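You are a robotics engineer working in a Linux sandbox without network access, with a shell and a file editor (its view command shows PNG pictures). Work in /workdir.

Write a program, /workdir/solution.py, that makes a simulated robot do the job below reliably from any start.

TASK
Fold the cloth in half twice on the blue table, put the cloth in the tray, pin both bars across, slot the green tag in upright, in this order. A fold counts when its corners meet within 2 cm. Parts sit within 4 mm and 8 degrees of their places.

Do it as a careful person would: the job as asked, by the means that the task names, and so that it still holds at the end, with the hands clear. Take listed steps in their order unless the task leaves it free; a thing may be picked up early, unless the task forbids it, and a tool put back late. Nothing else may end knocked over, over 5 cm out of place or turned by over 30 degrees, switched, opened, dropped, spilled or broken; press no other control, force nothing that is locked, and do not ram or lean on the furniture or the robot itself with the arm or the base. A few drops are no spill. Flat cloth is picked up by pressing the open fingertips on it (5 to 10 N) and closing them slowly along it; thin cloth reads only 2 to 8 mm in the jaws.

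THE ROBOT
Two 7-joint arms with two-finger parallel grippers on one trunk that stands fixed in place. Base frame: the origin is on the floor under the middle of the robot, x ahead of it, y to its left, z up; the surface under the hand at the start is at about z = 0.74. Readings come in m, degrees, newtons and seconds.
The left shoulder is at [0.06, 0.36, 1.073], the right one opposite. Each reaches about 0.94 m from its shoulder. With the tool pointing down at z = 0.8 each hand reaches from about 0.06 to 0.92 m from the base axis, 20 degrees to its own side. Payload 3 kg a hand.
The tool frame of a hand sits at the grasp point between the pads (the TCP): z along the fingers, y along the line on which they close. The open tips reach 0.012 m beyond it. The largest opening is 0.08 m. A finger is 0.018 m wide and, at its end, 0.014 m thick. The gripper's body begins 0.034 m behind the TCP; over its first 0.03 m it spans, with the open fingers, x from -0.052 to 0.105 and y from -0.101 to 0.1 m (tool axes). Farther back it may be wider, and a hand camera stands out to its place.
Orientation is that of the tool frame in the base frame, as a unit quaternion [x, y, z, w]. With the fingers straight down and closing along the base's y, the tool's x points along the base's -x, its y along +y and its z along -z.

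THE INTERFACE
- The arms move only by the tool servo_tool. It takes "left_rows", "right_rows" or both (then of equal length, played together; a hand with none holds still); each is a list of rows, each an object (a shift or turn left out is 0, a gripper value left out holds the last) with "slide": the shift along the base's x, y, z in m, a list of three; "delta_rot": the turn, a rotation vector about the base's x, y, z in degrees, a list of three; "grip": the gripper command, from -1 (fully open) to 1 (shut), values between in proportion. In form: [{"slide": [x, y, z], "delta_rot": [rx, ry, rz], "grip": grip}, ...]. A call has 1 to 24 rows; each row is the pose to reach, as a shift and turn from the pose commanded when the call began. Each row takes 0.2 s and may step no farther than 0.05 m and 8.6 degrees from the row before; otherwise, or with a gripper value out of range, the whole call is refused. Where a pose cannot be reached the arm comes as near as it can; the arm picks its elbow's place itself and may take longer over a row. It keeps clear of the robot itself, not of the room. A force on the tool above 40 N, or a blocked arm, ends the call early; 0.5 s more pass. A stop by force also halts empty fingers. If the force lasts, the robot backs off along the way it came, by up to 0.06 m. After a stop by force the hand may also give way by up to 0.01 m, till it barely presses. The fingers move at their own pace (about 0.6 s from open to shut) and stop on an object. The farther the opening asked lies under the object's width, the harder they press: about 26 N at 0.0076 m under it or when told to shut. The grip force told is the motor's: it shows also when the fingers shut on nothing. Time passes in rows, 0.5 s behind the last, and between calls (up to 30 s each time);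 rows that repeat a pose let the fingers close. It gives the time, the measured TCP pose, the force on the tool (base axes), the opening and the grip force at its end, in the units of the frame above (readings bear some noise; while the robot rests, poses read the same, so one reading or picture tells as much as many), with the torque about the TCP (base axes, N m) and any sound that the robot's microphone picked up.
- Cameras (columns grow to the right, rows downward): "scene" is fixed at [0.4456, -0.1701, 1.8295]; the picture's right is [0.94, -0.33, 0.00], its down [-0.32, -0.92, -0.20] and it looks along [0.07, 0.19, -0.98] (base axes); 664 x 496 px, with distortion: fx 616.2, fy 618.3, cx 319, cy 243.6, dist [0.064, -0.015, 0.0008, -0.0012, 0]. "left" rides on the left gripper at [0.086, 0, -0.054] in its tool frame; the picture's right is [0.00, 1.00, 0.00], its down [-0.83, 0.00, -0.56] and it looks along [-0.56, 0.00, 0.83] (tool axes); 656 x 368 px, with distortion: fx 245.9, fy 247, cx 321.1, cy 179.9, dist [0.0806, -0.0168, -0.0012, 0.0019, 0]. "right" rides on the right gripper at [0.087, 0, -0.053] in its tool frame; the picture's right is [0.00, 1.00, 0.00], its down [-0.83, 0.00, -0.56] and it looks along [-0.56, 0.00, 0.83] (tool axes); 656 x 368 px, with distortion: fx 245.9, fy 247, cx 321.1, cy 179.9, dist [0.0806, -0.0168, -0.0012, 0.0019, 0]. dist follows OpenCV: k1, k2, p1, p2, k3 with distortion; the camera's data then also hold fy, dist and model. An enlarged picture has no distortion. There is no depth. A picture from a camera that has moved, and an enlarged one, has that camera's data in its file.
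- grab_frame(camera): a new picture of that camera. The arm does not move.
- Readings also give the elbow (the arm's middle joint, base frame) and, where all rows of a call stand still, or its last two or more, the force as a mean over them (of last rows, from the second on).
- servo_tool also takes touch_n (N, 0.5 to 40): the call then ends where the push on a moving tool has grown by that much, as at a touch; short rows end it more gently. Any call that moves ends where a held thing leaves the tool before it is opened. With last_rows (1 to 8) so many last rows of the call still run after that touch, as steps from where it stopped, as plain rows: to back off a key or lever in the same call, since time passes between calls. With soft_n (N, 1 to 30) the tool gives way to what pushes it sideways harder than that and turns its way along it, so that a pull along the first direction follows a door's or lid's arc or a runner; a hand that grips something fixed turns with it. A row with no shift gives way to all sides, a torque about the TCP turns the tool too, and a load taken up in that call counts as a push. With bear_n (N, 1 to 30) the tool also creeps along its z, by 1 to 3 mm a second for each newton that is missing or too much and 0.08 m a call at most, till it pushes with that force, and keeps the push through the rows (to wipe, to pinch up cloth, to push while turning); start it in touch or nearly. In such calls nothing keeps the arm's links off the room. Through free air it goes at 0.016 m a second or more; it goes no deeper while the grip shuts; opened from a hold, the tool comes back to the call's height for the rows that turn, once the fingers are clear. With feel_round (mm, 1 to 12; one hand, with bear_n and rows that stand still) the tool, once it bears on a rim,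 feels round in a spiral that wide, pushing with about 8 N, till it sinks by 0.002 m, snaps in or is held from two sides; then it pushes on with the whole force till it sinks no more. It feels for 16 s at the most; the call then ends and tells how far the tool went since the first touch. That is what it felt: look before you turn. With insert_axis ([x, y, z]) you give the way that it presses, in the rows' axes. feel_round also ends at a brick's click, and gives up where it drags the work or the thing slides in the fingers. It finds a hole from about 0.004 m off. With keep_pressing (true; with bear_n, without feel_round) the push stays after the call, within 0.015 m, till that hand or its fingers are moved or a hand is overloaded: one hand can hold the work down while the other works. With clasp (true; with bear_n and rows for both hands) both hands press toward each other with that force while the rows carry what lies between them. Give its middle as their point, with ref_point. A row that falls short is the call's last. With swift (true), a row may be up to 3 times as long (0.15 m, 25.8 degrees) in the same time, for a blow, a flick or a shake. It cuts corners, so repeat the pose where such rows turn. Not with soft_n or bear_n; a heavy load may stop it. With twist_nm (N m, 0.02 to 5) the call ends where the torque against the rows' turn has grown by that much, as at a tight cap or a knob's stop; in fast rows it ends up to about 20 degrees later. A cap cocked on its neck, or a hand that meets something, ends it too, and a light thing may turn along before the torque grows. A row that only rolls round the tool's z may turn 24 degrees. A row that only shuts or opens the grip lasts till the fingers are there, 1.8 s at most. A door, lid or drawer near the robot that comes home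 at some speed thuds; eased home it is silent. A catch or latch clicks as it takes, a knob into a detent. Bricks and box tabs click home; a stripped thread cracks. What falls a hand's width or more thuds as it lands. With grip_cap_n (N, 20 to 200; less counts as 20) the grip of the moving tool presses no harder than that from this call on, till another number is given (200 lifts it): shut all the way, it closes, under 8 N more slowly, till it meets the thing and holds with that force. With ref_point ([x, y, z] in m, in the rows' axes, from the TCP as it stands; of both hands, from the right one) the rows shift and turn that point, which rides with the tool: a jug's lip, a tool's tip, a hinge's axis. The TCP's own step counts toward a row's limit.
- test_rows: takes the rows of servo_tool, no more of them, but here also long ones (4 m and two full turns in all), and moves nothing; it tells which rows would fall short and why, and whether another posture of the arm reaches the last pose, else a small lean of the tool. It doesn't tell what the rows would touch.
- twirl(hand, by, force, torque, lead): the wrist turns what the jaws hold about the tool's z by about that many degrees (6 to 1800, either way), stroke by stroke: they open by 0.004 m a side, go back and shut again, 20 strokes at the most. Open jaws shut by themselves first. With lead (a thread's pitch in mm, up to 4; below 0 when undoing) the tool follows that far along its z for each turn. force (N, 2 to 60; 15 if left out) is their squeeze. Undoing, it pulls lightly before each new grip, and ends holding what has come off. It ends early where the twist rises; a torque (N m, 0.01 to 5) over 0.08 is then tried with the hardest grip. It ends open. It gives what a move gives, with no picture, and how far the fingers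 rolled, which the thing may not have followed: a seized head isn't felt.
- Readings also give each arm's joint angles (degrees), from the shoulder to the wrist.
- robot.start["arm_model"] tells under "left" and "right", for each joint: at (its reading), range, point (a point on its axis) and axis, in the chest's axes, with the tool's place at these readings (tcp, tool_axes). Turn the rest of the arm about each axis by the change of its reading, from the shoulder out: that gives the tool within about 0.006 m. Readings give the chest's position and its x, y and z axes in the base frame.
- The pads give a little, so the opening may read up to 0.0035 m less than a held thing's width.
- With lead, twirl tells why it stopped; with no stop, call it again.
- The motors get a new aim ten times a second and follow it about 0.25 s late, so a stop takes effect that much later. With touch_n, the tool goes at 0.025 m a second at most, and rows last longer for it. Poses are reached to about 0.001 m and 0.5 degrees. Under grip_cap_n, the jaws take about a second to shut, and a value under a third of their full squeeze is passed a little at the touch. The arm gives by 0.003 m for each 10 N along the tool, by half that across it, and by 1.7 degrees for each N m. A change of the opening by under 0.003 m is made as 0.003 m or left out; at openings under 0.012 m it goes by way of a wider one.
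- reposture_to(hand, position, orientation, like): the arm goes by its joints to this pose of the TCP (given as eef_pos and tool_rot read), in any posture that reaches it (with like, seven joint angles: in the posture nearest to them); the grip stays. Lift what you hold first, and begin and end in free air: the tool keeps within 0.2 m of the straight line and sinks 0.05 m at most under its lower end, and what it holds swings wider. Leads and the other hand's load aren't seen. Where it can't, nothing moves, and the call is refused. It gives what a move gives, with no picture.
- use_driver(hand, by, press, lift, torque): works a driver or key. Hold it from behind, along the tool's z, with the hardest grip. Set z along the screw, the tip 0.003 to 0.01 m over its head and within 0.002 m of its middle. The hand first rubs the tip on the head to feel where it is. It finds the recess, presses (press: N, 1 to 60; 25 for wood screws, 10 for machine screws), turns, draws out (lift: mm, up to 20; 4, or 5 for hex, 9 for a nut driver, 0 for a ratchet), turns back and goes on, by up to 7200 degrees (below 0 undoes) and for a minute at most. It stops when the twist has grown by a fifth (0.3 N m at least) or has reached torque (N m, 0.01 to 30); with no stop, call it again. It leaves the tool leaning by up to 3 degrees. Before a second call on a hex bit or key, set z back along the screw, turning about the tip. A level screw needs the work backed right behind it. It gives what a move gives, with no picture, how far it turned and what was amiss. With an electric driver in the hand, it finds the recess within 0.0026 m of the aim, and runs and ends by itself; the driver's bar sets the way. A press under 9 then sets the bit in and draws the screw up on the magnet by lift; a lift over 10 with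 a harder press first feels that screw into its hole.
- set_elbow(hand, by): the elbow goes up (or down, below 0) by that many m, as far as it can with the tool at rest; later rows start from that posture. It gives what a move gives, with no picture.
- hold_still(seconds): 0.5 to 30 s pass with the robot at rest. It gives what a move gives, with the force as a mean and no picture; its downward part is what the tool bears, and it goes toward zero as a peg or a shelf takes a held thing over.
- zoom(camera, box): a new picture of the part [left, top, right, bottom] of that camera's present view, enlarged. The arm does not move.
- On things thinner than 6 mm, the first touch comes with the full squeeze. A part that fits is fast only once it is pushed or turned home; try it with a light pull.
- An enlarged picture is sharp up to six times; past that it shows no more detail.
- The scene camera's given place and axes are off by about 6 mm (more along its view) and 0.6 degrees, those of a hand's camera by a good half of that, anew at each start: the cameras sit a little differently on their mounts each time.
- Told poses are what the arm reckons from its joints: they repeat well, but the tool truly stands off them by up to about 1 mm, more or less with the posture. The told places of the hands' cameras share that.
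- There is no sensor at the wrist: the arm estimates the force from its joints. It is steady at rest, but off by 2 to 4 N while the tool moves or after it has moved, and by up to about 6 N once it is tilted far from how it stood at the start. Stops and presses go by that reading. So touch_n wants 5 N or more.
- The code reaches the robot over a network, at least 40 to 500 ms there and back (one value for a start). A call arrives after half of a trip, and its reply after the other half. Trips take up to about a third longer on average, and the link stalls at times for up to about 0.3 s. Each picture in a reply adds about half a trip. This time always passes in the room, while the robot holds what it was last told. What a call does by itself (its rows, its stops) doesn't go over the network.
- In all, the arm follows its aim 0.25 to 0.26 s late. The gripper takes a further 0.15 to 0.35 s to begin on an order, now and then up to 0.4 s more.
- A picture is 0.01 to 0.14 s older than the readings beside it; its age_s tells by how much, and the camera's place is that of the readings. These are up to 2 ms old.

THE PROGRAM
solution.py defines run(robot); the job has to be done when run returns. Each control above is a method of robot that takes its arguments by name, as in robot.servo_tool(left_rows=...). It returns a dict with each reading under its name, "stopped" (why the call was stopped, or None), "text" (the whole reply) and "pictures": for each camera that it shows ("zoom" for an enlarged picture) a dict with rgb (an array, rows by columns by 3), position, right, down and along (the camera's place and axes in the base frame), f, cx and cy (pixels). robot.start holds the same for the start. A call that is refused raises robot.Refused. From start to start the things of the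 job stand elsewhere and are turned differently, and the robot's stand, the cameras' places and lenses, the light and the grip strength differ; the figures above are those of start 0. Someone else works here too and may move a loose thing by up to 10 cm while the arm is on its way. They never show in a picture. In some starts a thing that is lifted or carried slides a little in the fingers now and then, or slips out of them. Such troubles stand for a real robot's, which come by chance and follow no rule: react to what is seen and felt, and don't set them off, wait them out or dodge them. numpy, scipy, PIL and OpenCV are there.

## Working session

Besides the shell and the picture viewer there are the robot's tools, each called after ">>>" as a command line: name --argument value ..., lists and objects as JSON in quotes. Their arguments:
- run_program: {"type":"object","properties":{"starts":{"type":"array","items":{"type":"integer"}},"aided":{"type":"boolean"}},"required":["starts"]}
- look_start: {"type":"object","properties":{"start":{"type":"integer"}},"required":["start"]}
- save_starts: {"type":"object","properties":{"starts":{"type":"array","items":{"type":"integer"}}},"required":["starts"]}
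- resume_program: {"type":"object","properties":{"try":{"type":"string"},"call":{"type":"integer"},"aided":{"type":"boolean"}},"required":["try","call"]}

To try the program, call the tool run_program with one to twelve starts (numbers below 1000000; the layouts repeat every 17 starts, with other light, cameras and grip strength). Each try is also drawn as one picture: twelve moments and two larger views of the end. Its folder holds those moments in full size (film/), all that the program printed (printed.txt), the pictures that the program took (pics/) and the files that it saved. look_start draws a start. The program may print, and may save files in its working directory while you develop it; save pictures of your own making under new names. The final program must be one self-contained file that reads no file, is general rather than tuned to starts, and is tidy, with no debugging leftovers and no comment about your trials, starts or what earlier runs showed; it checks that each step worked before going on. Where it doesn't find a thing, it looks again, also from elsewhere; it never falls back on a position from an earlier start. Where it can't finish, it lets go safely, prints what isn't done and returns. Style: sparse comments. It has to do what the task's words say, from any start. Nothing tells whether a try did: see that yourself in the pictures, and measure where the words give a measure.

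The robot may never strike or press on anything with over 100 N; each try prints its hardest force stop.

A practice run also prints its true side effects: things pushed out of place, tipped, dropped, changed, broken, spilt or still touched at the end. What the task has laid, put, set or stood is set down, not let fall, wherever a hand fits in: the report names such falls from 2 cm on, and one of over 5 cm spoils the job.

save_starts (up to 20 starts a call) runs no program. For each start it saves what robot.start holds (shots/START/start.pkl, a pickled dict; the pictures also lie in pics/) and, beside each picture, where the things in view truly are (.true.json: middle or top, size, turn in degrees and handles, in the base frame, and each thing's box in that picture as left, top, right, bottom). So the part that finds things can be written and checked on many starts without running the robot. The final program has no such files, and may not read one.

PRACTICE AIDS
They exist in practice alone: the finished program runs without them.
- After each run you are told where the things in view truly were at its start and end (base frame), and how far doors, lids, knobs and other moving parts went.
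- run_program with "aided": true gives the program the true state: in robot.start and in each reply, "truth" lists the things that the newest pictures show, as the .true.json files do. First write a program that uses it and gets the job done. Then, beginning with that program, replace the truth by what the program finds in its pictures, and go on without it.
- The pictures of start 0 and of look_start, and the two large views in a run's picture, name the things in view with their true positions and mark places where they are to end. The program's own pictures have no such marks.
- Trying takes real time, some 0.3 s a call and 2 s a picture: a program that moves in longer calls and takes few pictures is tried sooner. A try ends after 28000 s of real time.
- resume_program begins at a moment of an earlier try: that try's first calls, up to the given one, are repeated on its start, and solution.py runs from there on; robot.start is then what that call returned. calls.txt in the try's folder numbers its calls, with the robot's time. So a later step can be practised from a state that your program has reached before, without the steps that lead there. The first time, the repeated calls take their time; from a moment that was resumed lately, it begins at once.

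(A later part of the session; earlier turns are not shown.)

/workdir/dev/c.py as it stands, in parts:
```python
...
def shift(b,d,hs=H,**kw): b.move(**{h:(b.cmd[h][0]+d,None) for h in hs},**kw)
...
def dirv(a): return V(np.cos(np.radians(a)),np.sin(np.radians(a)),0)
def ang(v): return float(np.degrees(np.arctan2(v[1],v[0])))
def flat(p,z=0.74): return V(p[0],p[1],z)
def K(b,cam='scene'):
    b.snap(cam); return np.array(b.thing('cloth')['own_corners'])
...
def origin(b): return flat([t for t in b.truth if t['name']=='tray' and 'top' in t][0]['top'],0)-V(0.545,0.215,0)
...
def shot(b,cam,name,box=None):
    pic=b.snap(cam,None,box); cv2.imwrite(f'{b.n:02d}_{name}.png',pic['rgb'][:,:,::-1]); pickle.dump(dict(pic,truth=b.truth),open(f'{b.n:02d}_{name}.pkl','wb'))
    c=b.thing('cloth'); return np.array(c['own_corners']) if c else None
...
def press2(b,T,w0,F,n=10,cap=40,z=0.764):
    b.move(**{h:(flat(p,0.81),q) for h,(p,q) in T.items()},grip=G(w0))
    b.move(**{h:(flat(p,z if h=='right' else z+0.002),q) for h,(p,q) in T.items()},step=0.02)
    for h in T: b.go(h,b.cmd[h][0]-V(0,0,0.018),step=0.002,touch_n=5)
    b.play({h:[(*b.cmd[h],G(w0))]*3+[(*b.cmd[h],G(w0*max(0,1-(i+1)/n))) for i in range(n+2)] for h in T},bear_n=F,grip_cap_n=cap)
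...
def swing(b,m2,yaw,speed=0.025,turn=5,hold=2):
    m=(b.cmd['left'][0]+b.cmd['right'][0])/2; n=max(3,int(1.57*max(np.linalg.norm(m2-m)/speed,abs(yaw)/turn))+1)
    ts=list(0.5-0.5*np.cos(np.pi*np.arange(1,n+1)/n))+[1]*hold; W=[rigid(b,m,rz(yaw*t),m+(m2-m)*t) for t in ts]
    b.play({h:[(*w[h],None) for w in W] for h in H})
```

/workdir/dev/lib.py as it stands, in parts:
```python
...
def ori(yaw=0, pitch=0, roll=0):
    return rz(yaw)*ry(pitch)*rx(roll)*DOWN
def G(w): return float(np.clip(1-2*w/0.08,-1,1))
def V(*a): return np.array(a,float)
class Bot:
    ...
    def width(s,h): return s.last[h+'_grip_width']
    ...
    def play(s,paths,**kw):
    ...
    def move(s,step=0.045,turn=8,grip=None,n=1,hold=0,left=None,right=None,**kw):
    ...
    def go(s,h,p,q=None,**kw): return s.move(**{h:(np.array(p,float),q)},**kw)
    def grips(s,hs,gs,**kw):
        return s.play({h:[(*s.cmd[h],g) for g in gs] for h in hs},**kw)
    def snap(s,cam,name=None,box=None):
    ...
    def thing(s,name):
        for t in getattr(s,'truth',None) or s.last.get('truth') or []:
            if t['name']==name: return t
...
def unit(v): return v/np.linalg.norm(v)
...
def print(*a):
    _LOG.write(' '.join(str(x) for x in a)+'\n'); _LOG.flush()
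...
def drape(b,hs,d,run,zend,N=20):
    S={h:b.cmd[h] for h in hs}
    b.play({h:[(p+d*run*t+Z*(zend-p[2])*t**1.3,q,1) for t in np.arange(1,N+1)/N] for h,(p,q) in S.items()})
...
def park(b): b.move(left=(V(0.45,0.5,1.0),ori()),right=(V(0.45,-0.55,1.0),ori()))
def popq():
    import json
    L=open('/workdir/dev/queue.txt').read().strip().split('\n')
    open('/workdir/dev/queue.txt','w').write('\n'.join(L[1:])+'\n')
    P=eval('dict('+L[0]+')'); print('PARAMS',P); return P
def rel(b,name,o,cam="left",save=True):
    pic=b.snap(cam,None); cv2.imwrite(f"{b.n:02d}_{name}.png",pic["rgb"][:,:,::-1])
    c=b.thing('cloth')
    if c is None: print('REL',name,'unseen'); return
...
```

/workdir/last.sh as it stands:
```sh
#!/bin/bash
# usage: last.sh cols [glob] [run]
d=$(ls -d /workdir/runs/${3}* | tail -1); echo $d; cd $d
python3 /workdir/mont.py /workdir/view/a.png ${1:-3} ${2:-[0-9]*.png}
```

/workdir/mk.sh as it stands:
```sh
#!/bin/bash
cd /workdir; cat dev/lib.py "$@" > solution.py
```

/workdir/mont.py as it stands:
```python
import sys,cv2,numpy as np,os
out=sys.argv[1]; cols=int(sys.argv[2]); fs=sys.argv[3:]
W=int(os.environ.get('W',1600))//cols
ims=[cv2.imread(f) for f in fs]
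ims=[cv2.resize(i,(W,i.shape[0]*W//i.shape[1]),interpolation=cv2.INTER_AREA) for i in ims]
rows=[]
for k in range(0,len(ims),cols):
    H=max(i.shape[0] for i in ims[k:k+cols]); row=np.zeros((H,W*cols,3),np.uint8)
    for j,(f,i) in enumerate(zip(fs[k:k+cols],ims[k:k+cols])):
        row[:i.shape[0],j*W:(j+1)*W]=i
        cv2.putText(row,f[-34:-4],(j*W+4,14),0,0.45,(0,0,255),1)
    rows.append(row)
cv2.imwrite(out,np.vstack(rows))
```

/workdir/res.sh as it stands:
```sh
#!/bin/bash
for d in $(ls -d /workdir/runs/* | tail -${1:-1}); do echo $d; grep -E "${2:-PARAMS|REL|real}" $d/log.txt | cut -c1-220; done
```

View /workdir/view/a.png

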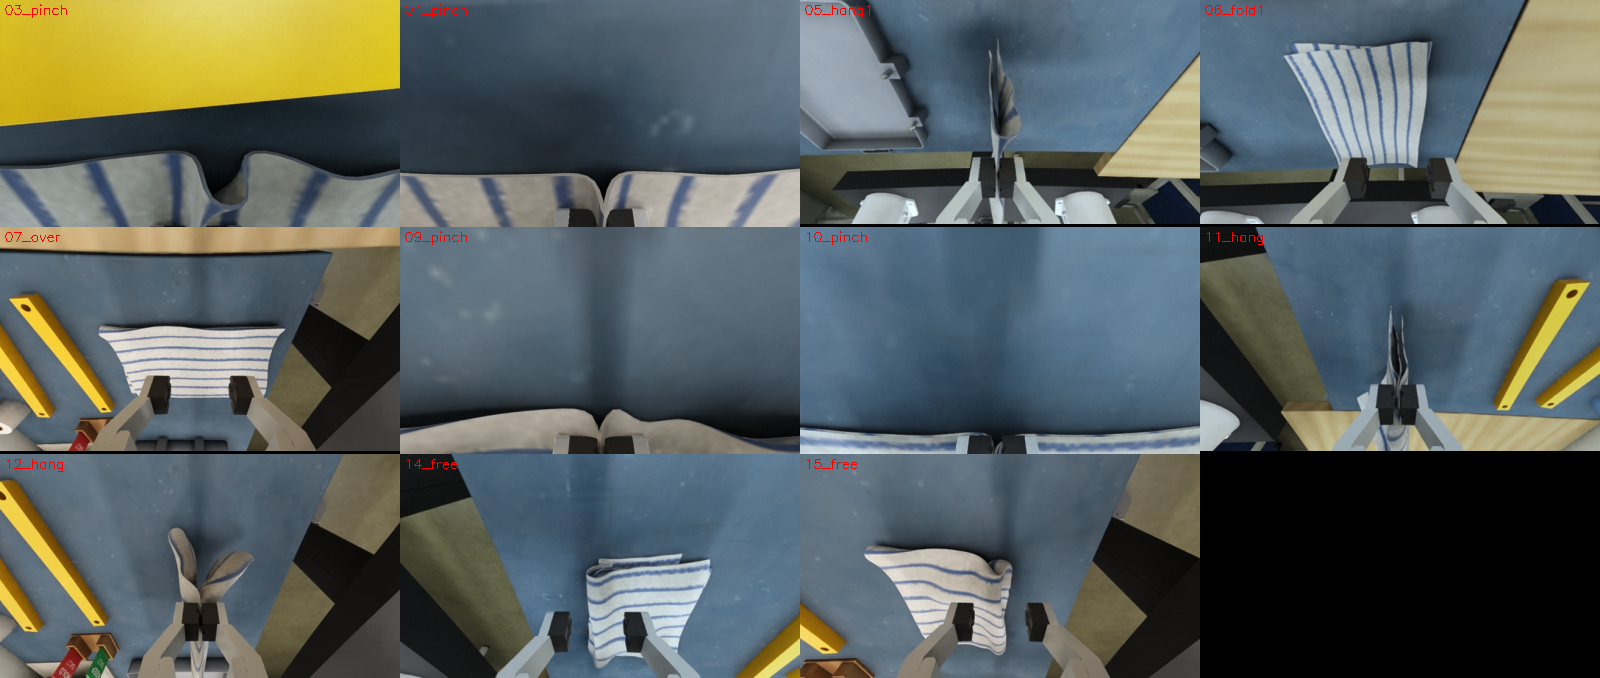

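```bash
cd /workdir; python3 - <<'EOF'
s=open('dev/lib.py').read()
s=s.replace("""    import json
    L=open('/workdir/dev/queue.txt').read().strip().split('\\n')
    open('/workdir/dev/queue.txt','w').write('\\n'.join(L[1:])+'\\n')
""","""    import fcntl
    f=open('/workdir/dev/queue.txt','r+'); fcntl.flock(f,fcntl.LOCK_EX)
    L=f.read().strip().split('\\n'); f.seek(0); f.truncate(); f.write('\\n'.join(L[1:])+'\\n'); f.close()
""")
open('dev/lib.py','w').write(s)
EOF
cat > dev/e18.py <<'EOF'
def rep1(b,name,u,cam='scene',hang=False):
    k=K(b,cam) if cam=='scene' else shot(b,cam,name); A=np.array([u if not hang else Z,np.cross(Z,u)]).T*1000
    print('REL',name,'L',((k[0]-k[3])@A).round(),'R',((k[1]-k[2])@A).round(),'top',b.thing('cloth')['top_z'],'w',b.width('left'),b.width('right')); return k
def rep4(b,name,u,d,cam='right',hang=False):
    k=shot(b,cam,name) if cam!='scene' else None
    if k is None: k=K(b,'scene')
    g=max(np.linalg.norm(k[i]-k[j]) for i in range(4) for j in range(i))
    A=(k-k.mean(0))@np.array([u,-d,Z]).T*1000; L=A[:,1] if not hang else -A[:,2]; C=A[:,0]
    f=lambda v,s: float(np.dot(v,s))/2
    print('REL',name,'splay %.0f a %.0f t %.0f | delta %.0f e %.0f s %.0f'%(f(C,[1,-1,-1,1]),f(C,[1,1,-1,-1]),f(C,[1,-1,1,-1]),f(L,[1,-1,-1,1]),f(L,[-1,-1,1,1]),f(L,[1,-1,1,-1])),'ctr',(k.mean(0)*1000).round(),'top',b.thing('cloth')['top_z'],'w',b.width('left'),b.width('right'),'GAP %.0f'%(g*1000))
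    return k
def first(b,g,O):
    k=K(b); c=k*V(1,1,0)+Z*0.74; w0=g('w1',0.04); n=g('n1',8)
    L=(c[0]+c[3])/2; Rr=(c[1]+c[2])/2; ey=unit(L-Rr); yaw=ang(ey)-90; ex=dirv(yaw); i=g('in1',0.03)
    T={'left':(L-ey*i+ex*g('oL',0),ori(yaw-90,5)),'right':(Rr+ey*i+ex*g('oR',0),ori(yaw+90,5))}
    b.move(**{h:(p+Z*0.15,q) for h,(p,q) in T.items()},grip=G(w0))
    b.move(**{h:(p+Z*0.022,q) for h,(p,q) in T.items()},step=0.03)
    for h in T: b.go(h,b.cmd[h][0]-V(0,0,0.014),step=0.002,touch_n=5)
    b.play({h:[(*b.cmd[h],G(w0))]*3+[(*b.cmd[h],G(w0*max(0,1-(i+1)/n))) for i in range(n+2)] for h in T},bear_n=5,grip_cap_n=40)
    shift(b,Z*(0.15-w0/2),step=0.012)
    u=dirv(30); swing(b,O+V(0.515,-0.135,0.90-w0/2)-u*0.095,30-yaw,speed=0.02,turn=3)
    rep1(b,'hang1',u,'left',True); shot(b,'right','hang1')
    drape(b,H,u,0.17-w0/2,0.76)
    rep1(b,'end1',u)
    b.grips(H,[G(0.04)]*2); shift(b,Z*0.1,step=0.025)
    return rep1(b,'fold1',u,'left')
def second(b,g,O):
    k=K(b,'right'); m=flat(k.mean(0)); v=unit(flat(k[0]+k[3]-k[1]-k[2],0)); u=V(v[1],-v[0],0); yaw=ang(u); m=m+v*g('dy',0)
    T={'right':(m+u*g('r',0.002),ori(yaw,g('pr',0))),'left':(m+u*g('l',0.108),ori(yaw-180,g('pl',-12)))}
    press2(b,T,g('w0',0.05),g('F',8),cap=g('cap',40))
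    shift(b,Z*0.18,step=0.012,hold=2)
    rep4(b,'hang',u,-v,hang=True); shot(b,'left','hang')
    swing(b,O+V(0.65,-0.12,0.935),90-yaw)
    drape(b,H,-EX,0.19,0.762,22)
    rep4(b,'end',EY,-EX,'scene')
    shift(b,-EX*0.03,step=0.006)
    b.grips(H,[G(0.035)]*2,grip_cap_n=200); shift(b,Z*0.06,step=0.02)
    rep4(b,'free',EY,-EX)
def run(robot):
    b=Bot(robot); P=popq(); g=P.get; O=V(0,0,0)
    if g('full'):
        park(b); b.snap('scene'); O=origin(b)
        k=first(b,g,O); m=flat(k.mean(0),0.88); u=dirv(30)
        b.move(left=(m+u*0.2+EY*0.05,ori(-150,-12)),right=(m-u*0.02,ori(30)))
        shot(b,'right','over')
    second(b,g,O)
EOF
./mk.sh dev/c.py dev/e18.py; cat > dev/queue.txt <<'EOF'
full=1,pr=-10,r=0
full=1,w1=0.075,n1=12,oL=-0.004,oR=-0.008
EOF
```

```text
(no output)
```

>>> run_program --starts '[0,17]' --aided true

```text
start 0: the program ran to its end; ended at 69 s after 35 calls; force stops 1, the hardest at 40 N; side effects: none; picture: runs/036_start0/film.png
truly, at the start (base frame, m): cloth middle [0.53, -0.129, 0.741], its own corners [[0.395, 0.058, 0.741], [0.396, -0.302, 0.742], [0.656, -0.311, 0.741], [0.655, 0.049, 0.741]], 100% lying open; blue table top [0.649, 0.315, 0.74], turned -90.0 degrees; tray top [0.545, 0.215, 0.744], turned -90.0 degrees; keeper bar middle [0.703, -0.179, 0.748], turned -86.0 degrees; keeper bar middle [0.805, -0.166, 0.748], turned -99.0 degrees; green tag middle [0.705, 0.03, 0.78], turned -90.0 degrees; tray middle [0.539, 0.215, 0.767], turned -90.0 degrees; leaflet middle [0.843, 0.325, 0.873], turned -90.0 degrees; swatch pad middle [0.6, 0.415, 0.752], turned -180.0 degrees; binding roll middle [0.46, 0.415, 0.756], turned 90.0 degrees; red tag middle [0.765, 0.03, 0.78], turned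 -90.0 degrees; brown mailer right inner wall middle [0.52, 0.514, 0.741], turned to 0.0 degrees (shut 90.0, open 0.0); brown mailer right wall top middle [0.52, 0.545, 0.741], turned to 0.0 degrees (shut 90.0, open 0.0); brown mailer right back ear middle [0.612, 0.582, 0.741], turned to 0.0 degrees (shut 90.0, open 0.0); brown mailer right outer wall middle [0.52, 0.578, 0.741], turned to 0.0 degrees (shut 90.0, open 0.0)
truly, at the end (base frame, m): cloth middle [0.507, -0.138, 0.744], its own corners [[0.368, -0.023, 0.741], [0.522, -0.3, 0.745], [0.547, -0.304, 0.741], [0.424, 0.001, 0.741]], 45% lying open; blue table top [0.649, 0.315, 0.74], turned -90.0 degrees; tray top [0.545, 0.215, 0.744], turned -90.0 degrees; keeper bar middle [0.703, -0.179, 0.748], turned -86.0 degrees; keeper bar middle [0.805, -0.166, 0.748], turned -99.0 degrees; green tag middle [0.705, 0.03, 0.78], turned -90.0 degrees; tray middle [0.539, 0.215, 0.767], turned -90.0 degrees; red tag middle [0.765, 0.03, 0.78], turned -90.0 degrees
truly, parts that move: brown mailer right inner wall turns from 90 (shut) to 0 (open) degrees: 0 at the start, 0 to 0 on the way, 0 at the end; brown mailer right wall top turns from 90 (shut) to 0 (open) degrees: 0 at the start, 0 to 0 on the way, 0 at the end; brown mailer right back ear turns from 90 (shut) to 0 (open) degrees: 0 at the start, 0 to 0 on the way, 0 at the end; brown mailer right outer wall turns from 90 (shut) to 0 (open) degrees: 0 at the start, 0 to 0 on the way, 0 at the end; brown mailer back wall turns from 90 (shut) to 0 (open) degrees: -0 at the start, -0 to -0 on the way, -0 at the end; brown mailer right lid wing turns from 90 (shut) to 0 (open) degrees: 0 at the start, 0 to 0 on the way, 0 at the end; brown mailer right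 front ear turns from 90 (shut) to 0 (open) degrees: -0 at the start, -0 to -0 on the way, -0 at the end; brown mailer front wall turns from 90 (shut) to 0 (open) degrees: 0 at the start, 0 to 0 on the way, 0 at the end

start 17: the program ran to its end; ended at 75 s after 35 calls; force stops 0; side effects: none; picture: runs/036_start17/film.png
truly, at the start (base frame, m): cloth middle [0.53, -0.129, 0.741], its own corners [[0.395, 0.058, 0.741], [0.396, -0.302, 0.742], [0.656, -0.311, 0.741], [0.655, 0.049, 0.741]], 100% lying open; blue table top [0.649, 0.315, 0.74], turned -90.0 degrees; tray top [0.545, 0.215, 0.744], turned -90.0 degrees; keeper bar middle [0.703, -0.179, 0.748], turned -86.0 degrees; keeper bar middle [0.805, -0.166, 0.748], turned -99.0 degrees; green tag middle [0.705, 0.03, 0.78], turned -90.0 degrees; tray middle [0.539, 0.215, 0.767], turned -90.0 degrees; leaflet middle [0.843, 0.325, 0.873], turned -90.0 degrees; red tag middle [0.765, 0.03, 0.78], turned -90.0 degrees; swatch pad middle [0.6, 0.415, 0.752], turned -180.0 degrees; label roll middle [0.898, -0.28, 0.76], turned 90.0 degrees; label roll middle [0.89, -0.205, 0.76], turned 90.0 degrees
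truly, at the end (base frame, m): cloth middle [0.498, -0.116, 0.746], its own corners [[0.569, -0.184, 0.741], [0.579, -0.188, 0.744], [0.585, -0.184, 0.741], [0.573, -0.169, 0.742]], 26% lying open; blue table top [0.649, 0.315, 0.74], turned -90.0 degrees; tray top [0.545, 0.215, 0.744], turned -90.0 degrees; keeper bar middle [0.703, -0.179, 0.748], turned -86.0 degrees; keeper bar middle [0.805, -0.166, 0.748], turned -99.0 degrees; green tag middle [0.705, 0.03, 0.78], turned -90.0 degrees; tray middle [0.539, 0.215, 0.767], turned -90.0 degrees; red tag middle [0.765, 0.03, 0.78], turned -90.0 degrees
truly, parts that move: brown mailer right inner wall turns from 90 (shut) to 0 (open) degrees: 0 at the start, 0 to 0 on the way, 0 at the end; brown mailer right wall top turns from 90 (shut) to 0 (open) degrees: 0 at the start, 0 to 0 on the way, 0 at the end; brown mailer right front ear turns from 90 (shut) to 0 (open) degrees: -0 at the start, -0 to -0 on the way, -0 at the end; brown mailer right outer wall turns from 90 (shut) to 0 (open) degrees: 0 at the start, 0 to 0 on the way, 0 at the end; brown mailer right back ear turns from 90 (shut) to 0 (open) degrees: 0 at the start, 0 to 0 on the way, 0 at the end; brown mailer back wall turns from 90 (shut) to 0 (open) degrees: -0 at the start, -0 to -0 on the way, -0 at the end; brown mailer right lid wing turns from 90 (shut) to 0 (open) degrees: 0 at the start, 0 to 0 on the way, 0 at the end
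```

```bash
cd /workdir; ./res.sh 2 'PARAMS|REL|>>'; python3 mont.py view/a.png 4 $(ls -d runs/036*/[0-9]*.png)
```

```text
/workdir/runs/036_start0
PARAMS {'full': 1, 'w1': 0.075, 'n1': 12, 'oL': -0.004, 'oR': -0.008}
REL hang1 L [15.  5.] R [23. 33.] top 0.871 w 0.0027 0.0029
REL end1 L [-48.  14.] R [-28.  36.] top 0.786 w 0.0027 0.0029
REL fold1 L [-57.  12.] R [-25.  18.] top 0.766 w 0.0395 0.0397
   >> ['stops so far: 1, the hardest at 40 N']
   >> ['stops so far: 1, the hardest at 40 N']
REL hang splay 12 a -40 t -21 | delta 2 e 2 s 2 ctr [ 465. -156.  742.] top 0.767 w 0.0101 0.0103 GAP 333
   >> ['stops so far: 1, the hardest at 40 N']
   >> ['stops so far: 1, the hardest at 40 N']
REL end splay 291 a -10 t -14 | delta -138 e 40 s -16 ctr [ 465. -156.  742.] top 0.767 w 0.0 0.0 GAP 333
   >> ['stops so far: 1, the hardest at 40 N']
   >> ['stops so far: 1, the hardest at 40 N']
   >> ['stops so far: 1, the hardest at 40 N']
REL free splay 291 a -10 t -14 | delta -139 e 41 s -15 ctr [ 465. -156.  742.] top 0.767 w 0.035 0.035 GAP 333
/workdir/runs/036_start17
PARAMS {'full': 1, 'pr': -10, 'r': 0}
REL hang1 L [-3. 11.] R [-1. 10.] top 0.88 w 0.0026 0.0026
REL end1 L [-8.  9.] R [-2.  8.] top 0.761 w 0.0026 0.0026
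REL fold1 L [-7.  8.] R [-2.  9.] top 0.755 w 0.0397 0.0406
REL hang splay 12 a -11 t -0 | delta 5 e 7 s 9 ctr [ 467. -152.  758.] top 0.937 w 0.0046 0.0052 GAP 29
REL end splay 9 a -10 t -5 | delta -11 e 5 s 1 ctr [ 602. -177.  742.] top 0.769 w 0.0049 0.0038 GAP 20
REL free splay 9 a -9 t -5 | delta -11 e 5 s 1 ctr [ 576. -181.  742.] top 0.769 w 0.0348 0.0348 GAP 20
```

View /workdir/view/a.png

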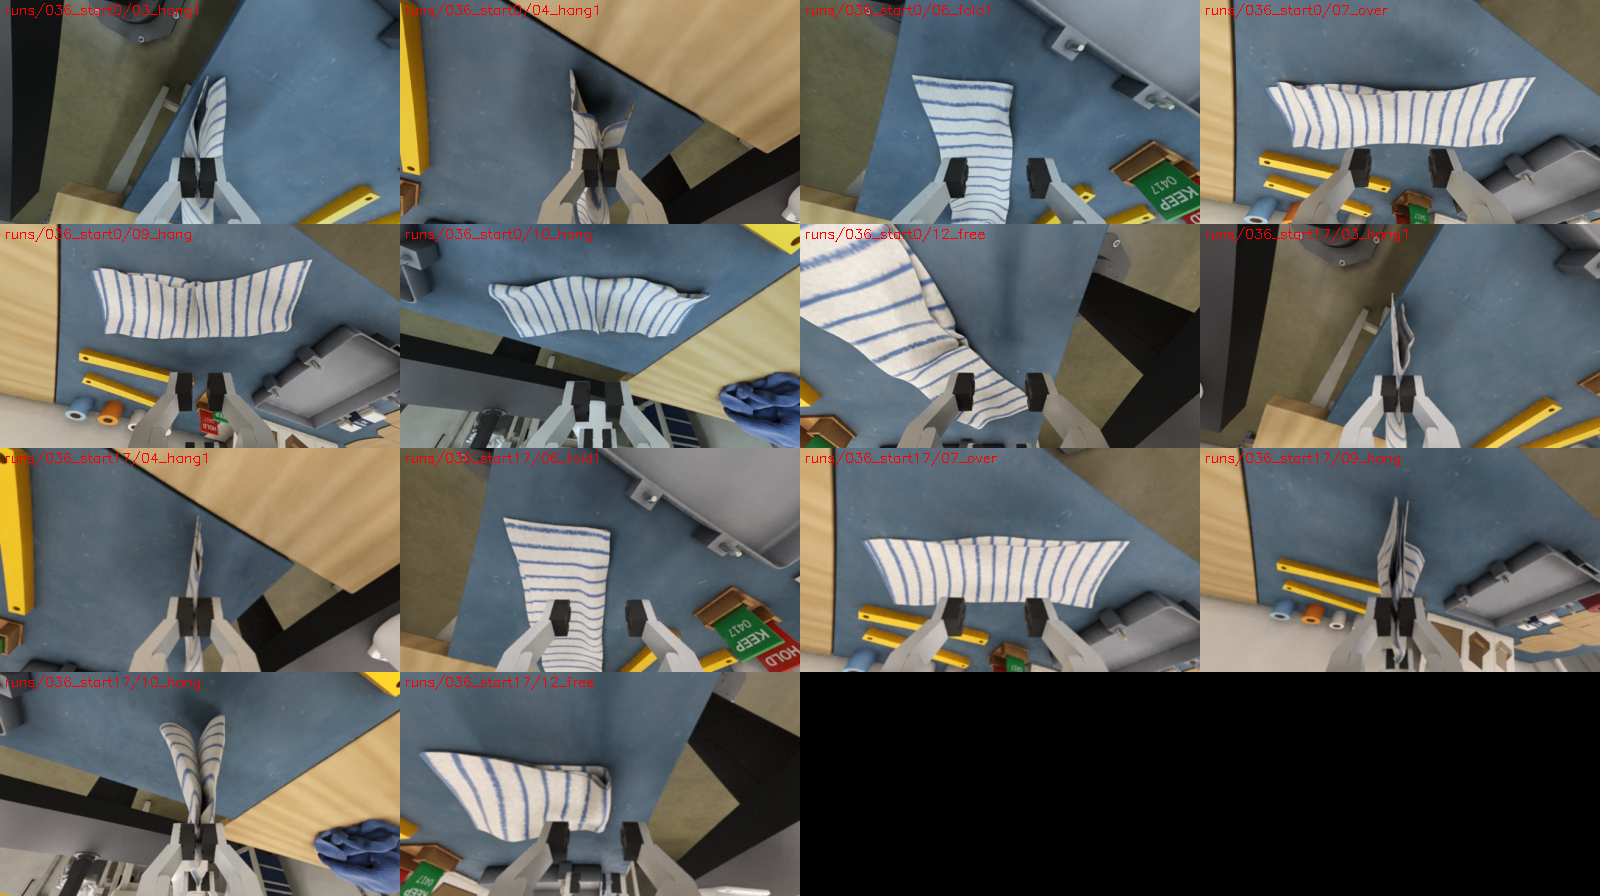

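```bash
cd /workdir; cat runs/036_start17/calls.txt | sed -n 14,24p; grep -n "stop\|force" runs/036_start0/log.txt | head -3 | cut -c1-400; cat > dev/e19.py <<'EOF'
def lay(b,m,d,run,zend,roll=0,drag=0.03,N=22,pw=1.3):
    S={h:b.cmd[h] for h in H}; ax=np.cross(Z,d); ts=np.arange(1,N+1)/N
    b.play({h:[(p+d*run*t+Z*(zend-p[2])*t**pw,R.from_rotvec(ax*roll*min(1,t*1.5),degrees=True)*q,1) for t in ts] for h,(p,q) in S.items()})
    if drag: shift(b,d*drag,step=0.006)
    return S
def unlay(b,S,N=20):
    E={h:b.cmd[h] for h in H}; ts=list(np.arange(1,N+1)/N)+[1,1]
    b.play({h:[(E[h][0]+(S[h][0]-E[h][0])*V(t**1.5,t**1.5,t),R.from_rotvec((S[h][1]*E[h][1].inv()).as_rotvec()*t)*E[h][1],1) for t in ts] for h in H})
def second(b,g,O):
    k=K(b,'right'); m=flat(k.mean(0)); v=unit(flat(k[0]+k[3]-k[1]-k[2],0)); u=V(v[1],-v[0],0); yaw=ang(u); m=m+v*g('dy',0)
    T={'right':(m+u*g('r',0.0),ori(yaw,g('pr',-10))),'left':(m+u*g('l',0.108),ori(yaw-180,g('pl',-12)))}
    press2(b,T,g('w0',0.05),g('F',8),cap=g('cap',40))
    shift(b,Z*0.18,step=0.012,hold=2)
    rep4(b,'hang',u,-v,hang=True); shot(b,'left','hang')
    swing(b,O+V(0.65,-0.12,0.935),90-yaw)
    for i,kw in enumerate(g('lays')):
        if i: unlay(b,S); rep4(b,'rehang',EY,-EX,'scene',True)
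        S=lay(b,None,-EX,**{**dict(run=0.19,zend=0.762),**kw})
        rep4(b,'end %s'%kw,EY,-EX,'right')
    b.grips(H,[G(0.035)]*2,grip_cap_n=200); shift(b,Z*0.06,step=0.02)
    rep4(b,'free',EY,-EX)
EOF
./mk.sh dev/c.py dev/e18.py dev/e19.py; cat > dev/queue.txt <<'EOF'
lays=[dict(zend=0.757),dict(roll=20,zend=0.764),dict(run=0.15,drag=0.05),dict(run=0.24,drag=0,pw=2),dict(roll=12,zend=0.758)]
EOF
```

```text
14 32.1 s grab_frame
15 33.5 s servo_tool
16 34.9 s servo_tool
17 35.0 s grab_frame
18 38.0 s servo_tool
19 38.1 s grab_frame
20 38.2 s grab_frame
21 39.6 s servo_tool
22 40.8 s servo_tool
23 42.6 s servo_tool
24 44.6 s servo_tool
5:t=9.8 l p=[0.5215 0.0226 0.7546] c=[0.5215 0.0226 0.7546] F=[1.6 1.3 0.4] w=0.075 gf=0.1 stopped in row 6 (left hand): the force on the tool changed by as much as was asked; the c
6:t=11.9 r p=[ 0.518  -0.2765  0.7535] c=[ 0.518  -0.2765  0.7535] F=[-1.  -1.1 -1.3] w=0.075 gf=0.1 stopped in row 7 (right hand): the force on the tool changed by as much as was asked; the 
19:t=42.5 r p=[ 0.4819 -0.1518  0.7549] c=[ 0.4819 -0.1518  0.7549] F=[-1.4 -1.4  1.2] w=0.0498 gf=0.0 stopped in row 7 (right hand): the force on the tool changed by as much as was asked; the 
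```

>>> resume_program --try "036_start17" --call 19 --aided true

```text
start 17: the program ran to its end; ended at 123 s after 35 calls; force stops 0; side effects: none; picture: runs/037_start17/film.png
truly, at the start (base frame, m): cloth middle [0.53, -0.129, 0.741], its own corners [[0.395, 0.058, 0.741], [0.396, -0.302, 0.742], [0.656, -0.311, 0.741], [0.655, 0.049, 0.741]], 100% lying open; blue table top [0.649, 0.315, 0.74], turned -90.0 degrees; tray top [0.545, 0.215, 0.744], turned -90.0 degrees; keeper bar middle [0.703, -0.179, 0.748], turned -86.0 degrees; keeper bar middle [0.805, -0.166, 0.748], turned -99.0 degrees; green tag middle [0.705, 0.03, 0.78], turned -90.0 degrees; tray middle [0.539, 0.215, 0.767], turned -90.0 degrees; leaflet middle [0.843, 0.325, 0.873], turned -90.0 degrees; red tag middle [0.765, 0.03, 0.78], turned -90.0 degrees; swatch pad middle [0.6, 0.415, 0.752], turned -180.0 degrees; label roll middle [0.898, -0.28, 0.76], turned 90.0 degrees; label roll middle [0.89, -0.205, 0.76], turned 90.0 degrees
truly, at the end (base frame, m): cloth middle [0.504, -0.114, 0.748], its own corners [[0.559, -0.177, 0.741], [0.582, -0.189, 0.742], [0.595, -0.168, 0.741], [0.559, -0.159, 0.741]], 27% lying open; blue table top [0.649, 0.315, 0.74], turned -90.0 degrees; tray top [0.545, 0.215, 0.744], turned -90.0 degrees; keeper bar middle [0.703, -0.179, 0.748], turned -86.0 degrees; keeper bar middle [0.805, -0.166, 0.748], turned -99.0 degrees; green tag middle [0.705, 0.03, 0.78], turned -90.0 degrees; tray middle [0.539, 0.215, 0.767], turned -90.0 degrees; red tag middle [0.765, 0.03, 0.78], turned -90.0 degrees
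truly, parts that move: brown mailer right inner wall turns from 90 (shut) to 0 (open) degrees: 0 at the start, 0 to 0 on the way, 0 at the end; brown mailer right wall top turns from 90 (shut) to 0 (open) degrees: 0 at the start, 0 to 0 on the way, 0 at the end; brown mailer right front ear turns from 90 (shut) to 0 (open) degrees: -0 at the start, -0 to -0 on the way, -0 at the end; brown mailer right outer wall turns from 90 (shut) to 0 (open) degrees: 0 at the start, 0 to 0 on the way, 0 at the end; brown mailer right back ear turns from 90 (shut) to 0 (open) degrees: 0 at the start, 0 to 0 on the way, 0 at the end; brown mailer back wall turns from 90 (shut) to 0 (open) degrees: -0 at the start, -0 to -0 on the way, -0 at the end; brown mailer right lid wing turns from 90 (shut) to 0 (open) degrees: 0 at the start, 0 to 0 on the way, 0 at the end
```

```bash
cd /workdir; ./res.sh 1 'PARAMS|REL|>>'; ./last.sh 4; sed -n 17,24p runs/036_start0/log.txt | cut -c1-300
```

```text
/workdir/runs/037_start17
PARAMS {'lays': [{'zend': 0.757}, {'roll': 20, 'zend': 0.764}, {'run': 0.15, 'drag': 0.05}, {'run': 0.24, 'drag': 0, 'pw': 2}, {'roll': 12, 'zend': 0.758}]}
REL hang splay -8 a -19 t 5 | delta 7 e 10 s 10 ctr [ 467. -156.  759.] top 0.935 w 0.0043 0.0035 GAP 45
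REL end {'zend': 0.757} splay -6 a -19 t 3 | delta -35 e 8 s 6 ctr [ 568. -177.  741.] top 0.768 w 0.0041 0.0038 GAP 50
REL rehang splay -8 a -21 t 5 | delta 2 e 10 s 9 ctr [ 644. -178.  762.] top 0.934 w 0.0035 0.0035 GAP 40
REL end {'roll': 20, 'zend': 0.764} splay -11 a -21 t 5 | delta -32 e 10 s 5 ctr [ 572. -182.  742.] top 0.764 w 0.0038 0.0035 GAP 53
REL rehang splay -6 a -20 t 7 | delta 3 e 11 s 10 ctr [ 652. -178.  761.] top 0.933 w 0.0035 0.0035 GAP 37
REL end {'run': 0.15, 'drag': 0.05} splay -2 a -18 t 4 | delta -31 e 10 s 5 ctr [ 559. -192.  742.] top 0.767 w 0.0026 0.0035 GAP 45
REL rehang splay 16 a -19 t 8 | delta 5 e 10 s 11 ctr [ 648. -174.  762.] top 0.935 w 0.002 0.0035 GAP 43
REL end {'run': 0.24, 'drag': 0, 'pw': 2} splay 12 a -19 t 4 | delta -31 e 10 s 6 ctr [ 546. -174.  741.] top 0.768 w 0.0023 0.0035 GAP 42
REL rehang splay 18 a -19 t 6 | delta 6 e 9 s 10 ctr [ 654. -175.  762.] top 0.934 w 0.002 0.0035 GAP 43
REL end {'roll': 12, 'zend': 0.758} splay 10 a -19 t 2 | delta -27 e 6 s 6 ctr [ 576. -172.  741.] top 0.77 w 0.002 0.0049 GAP 36
REL free splay 11 a -19 t 2 | delta -29 e 7 s 7 ctr [ 574. -173.  741.] top 0.77 w 0.0351 0.0354 GAP 38
/workdir/runs/037_start17
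t=39.1 l p=[ 0.5761 -0.1015  0.8073] c=[ 0.576  -0.1024  0.81  ] F=[ 2.3 -0.5 -0.2] w=0.0496 gf=0.0 | r p=[ 0.4816 -0.1516  0.8076] c=[ 0.482  -0.1513  0.81  ] F=[-0.3  0.5 -0.1] w=0.0498 gf=0.1 
t=40.5 l p=[ 0.5754 -0.1015  0.7635] c=[ 0.576  -0.1024  0.766 ] F=[ 0.9 -1.1 -0.1] w=0.0496 gf=0.0 | r p=[ 0.4819 -0.1516  0.7617] c=[ 0.482  -0.1513  0.764 ] F=[-0.6 -1.2  1.3] w=0.0498 gf=0.0 
t=42.5 r p=[ 0.4819 -0.1518  0.7549] c=[ 0.4819 -0.1518  0.7549] F=[-1.4 -1.4  1.2] w=0.0498 gf=0.0 stopped in row 7 (right hand): the force on the tool changed by as much as was asked; the 
t=44.8 l p=[ 0.5757 -0.1016  0.7542] c=[ 0.5757 -0.1016  0.7542] F=[0.6 0.9 0.9] w=0.0496 gf=0.0 stopped in row 8 (left hand): the force on the tool changed by as much as was asked; the c
t=48.2 r p=[ 0.4822 -0.1506  0.7551] c=[ 0.4822 -0.1506  0.7551] F=[-0.7 -1.1  2. ] w=0.0082 gf=0.2 | l p=[ 0.5758 -0.1022  0.7542] c=[ 0.5758 -0.1022  0.7542] F=[ 2.4  1.5 -1. ] w=0.0099 gf=0.1 stopped in row 11 (left hand): the force on the tool passed its limit at 40 N (the reading
   >> ['stops so far: 1, the hardest at 40 N']
t=52.6 l p=[ 0.5751 -0.1024  0.9336] c=[ 0.5758 -0.1022  0.9342] F=[ 1.1 -1.  -1. ] w=0.0101 gf=0.1 | r p=[ 0.4827 -0.1508  0.9347] c=[ 0.4822 -0.1506  0.9351] F=[-1.7 -1.1 -0.7] w=0.0103 gf=0.0 
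   >> ['stops so far: 1, the hardest at 40 N']
```

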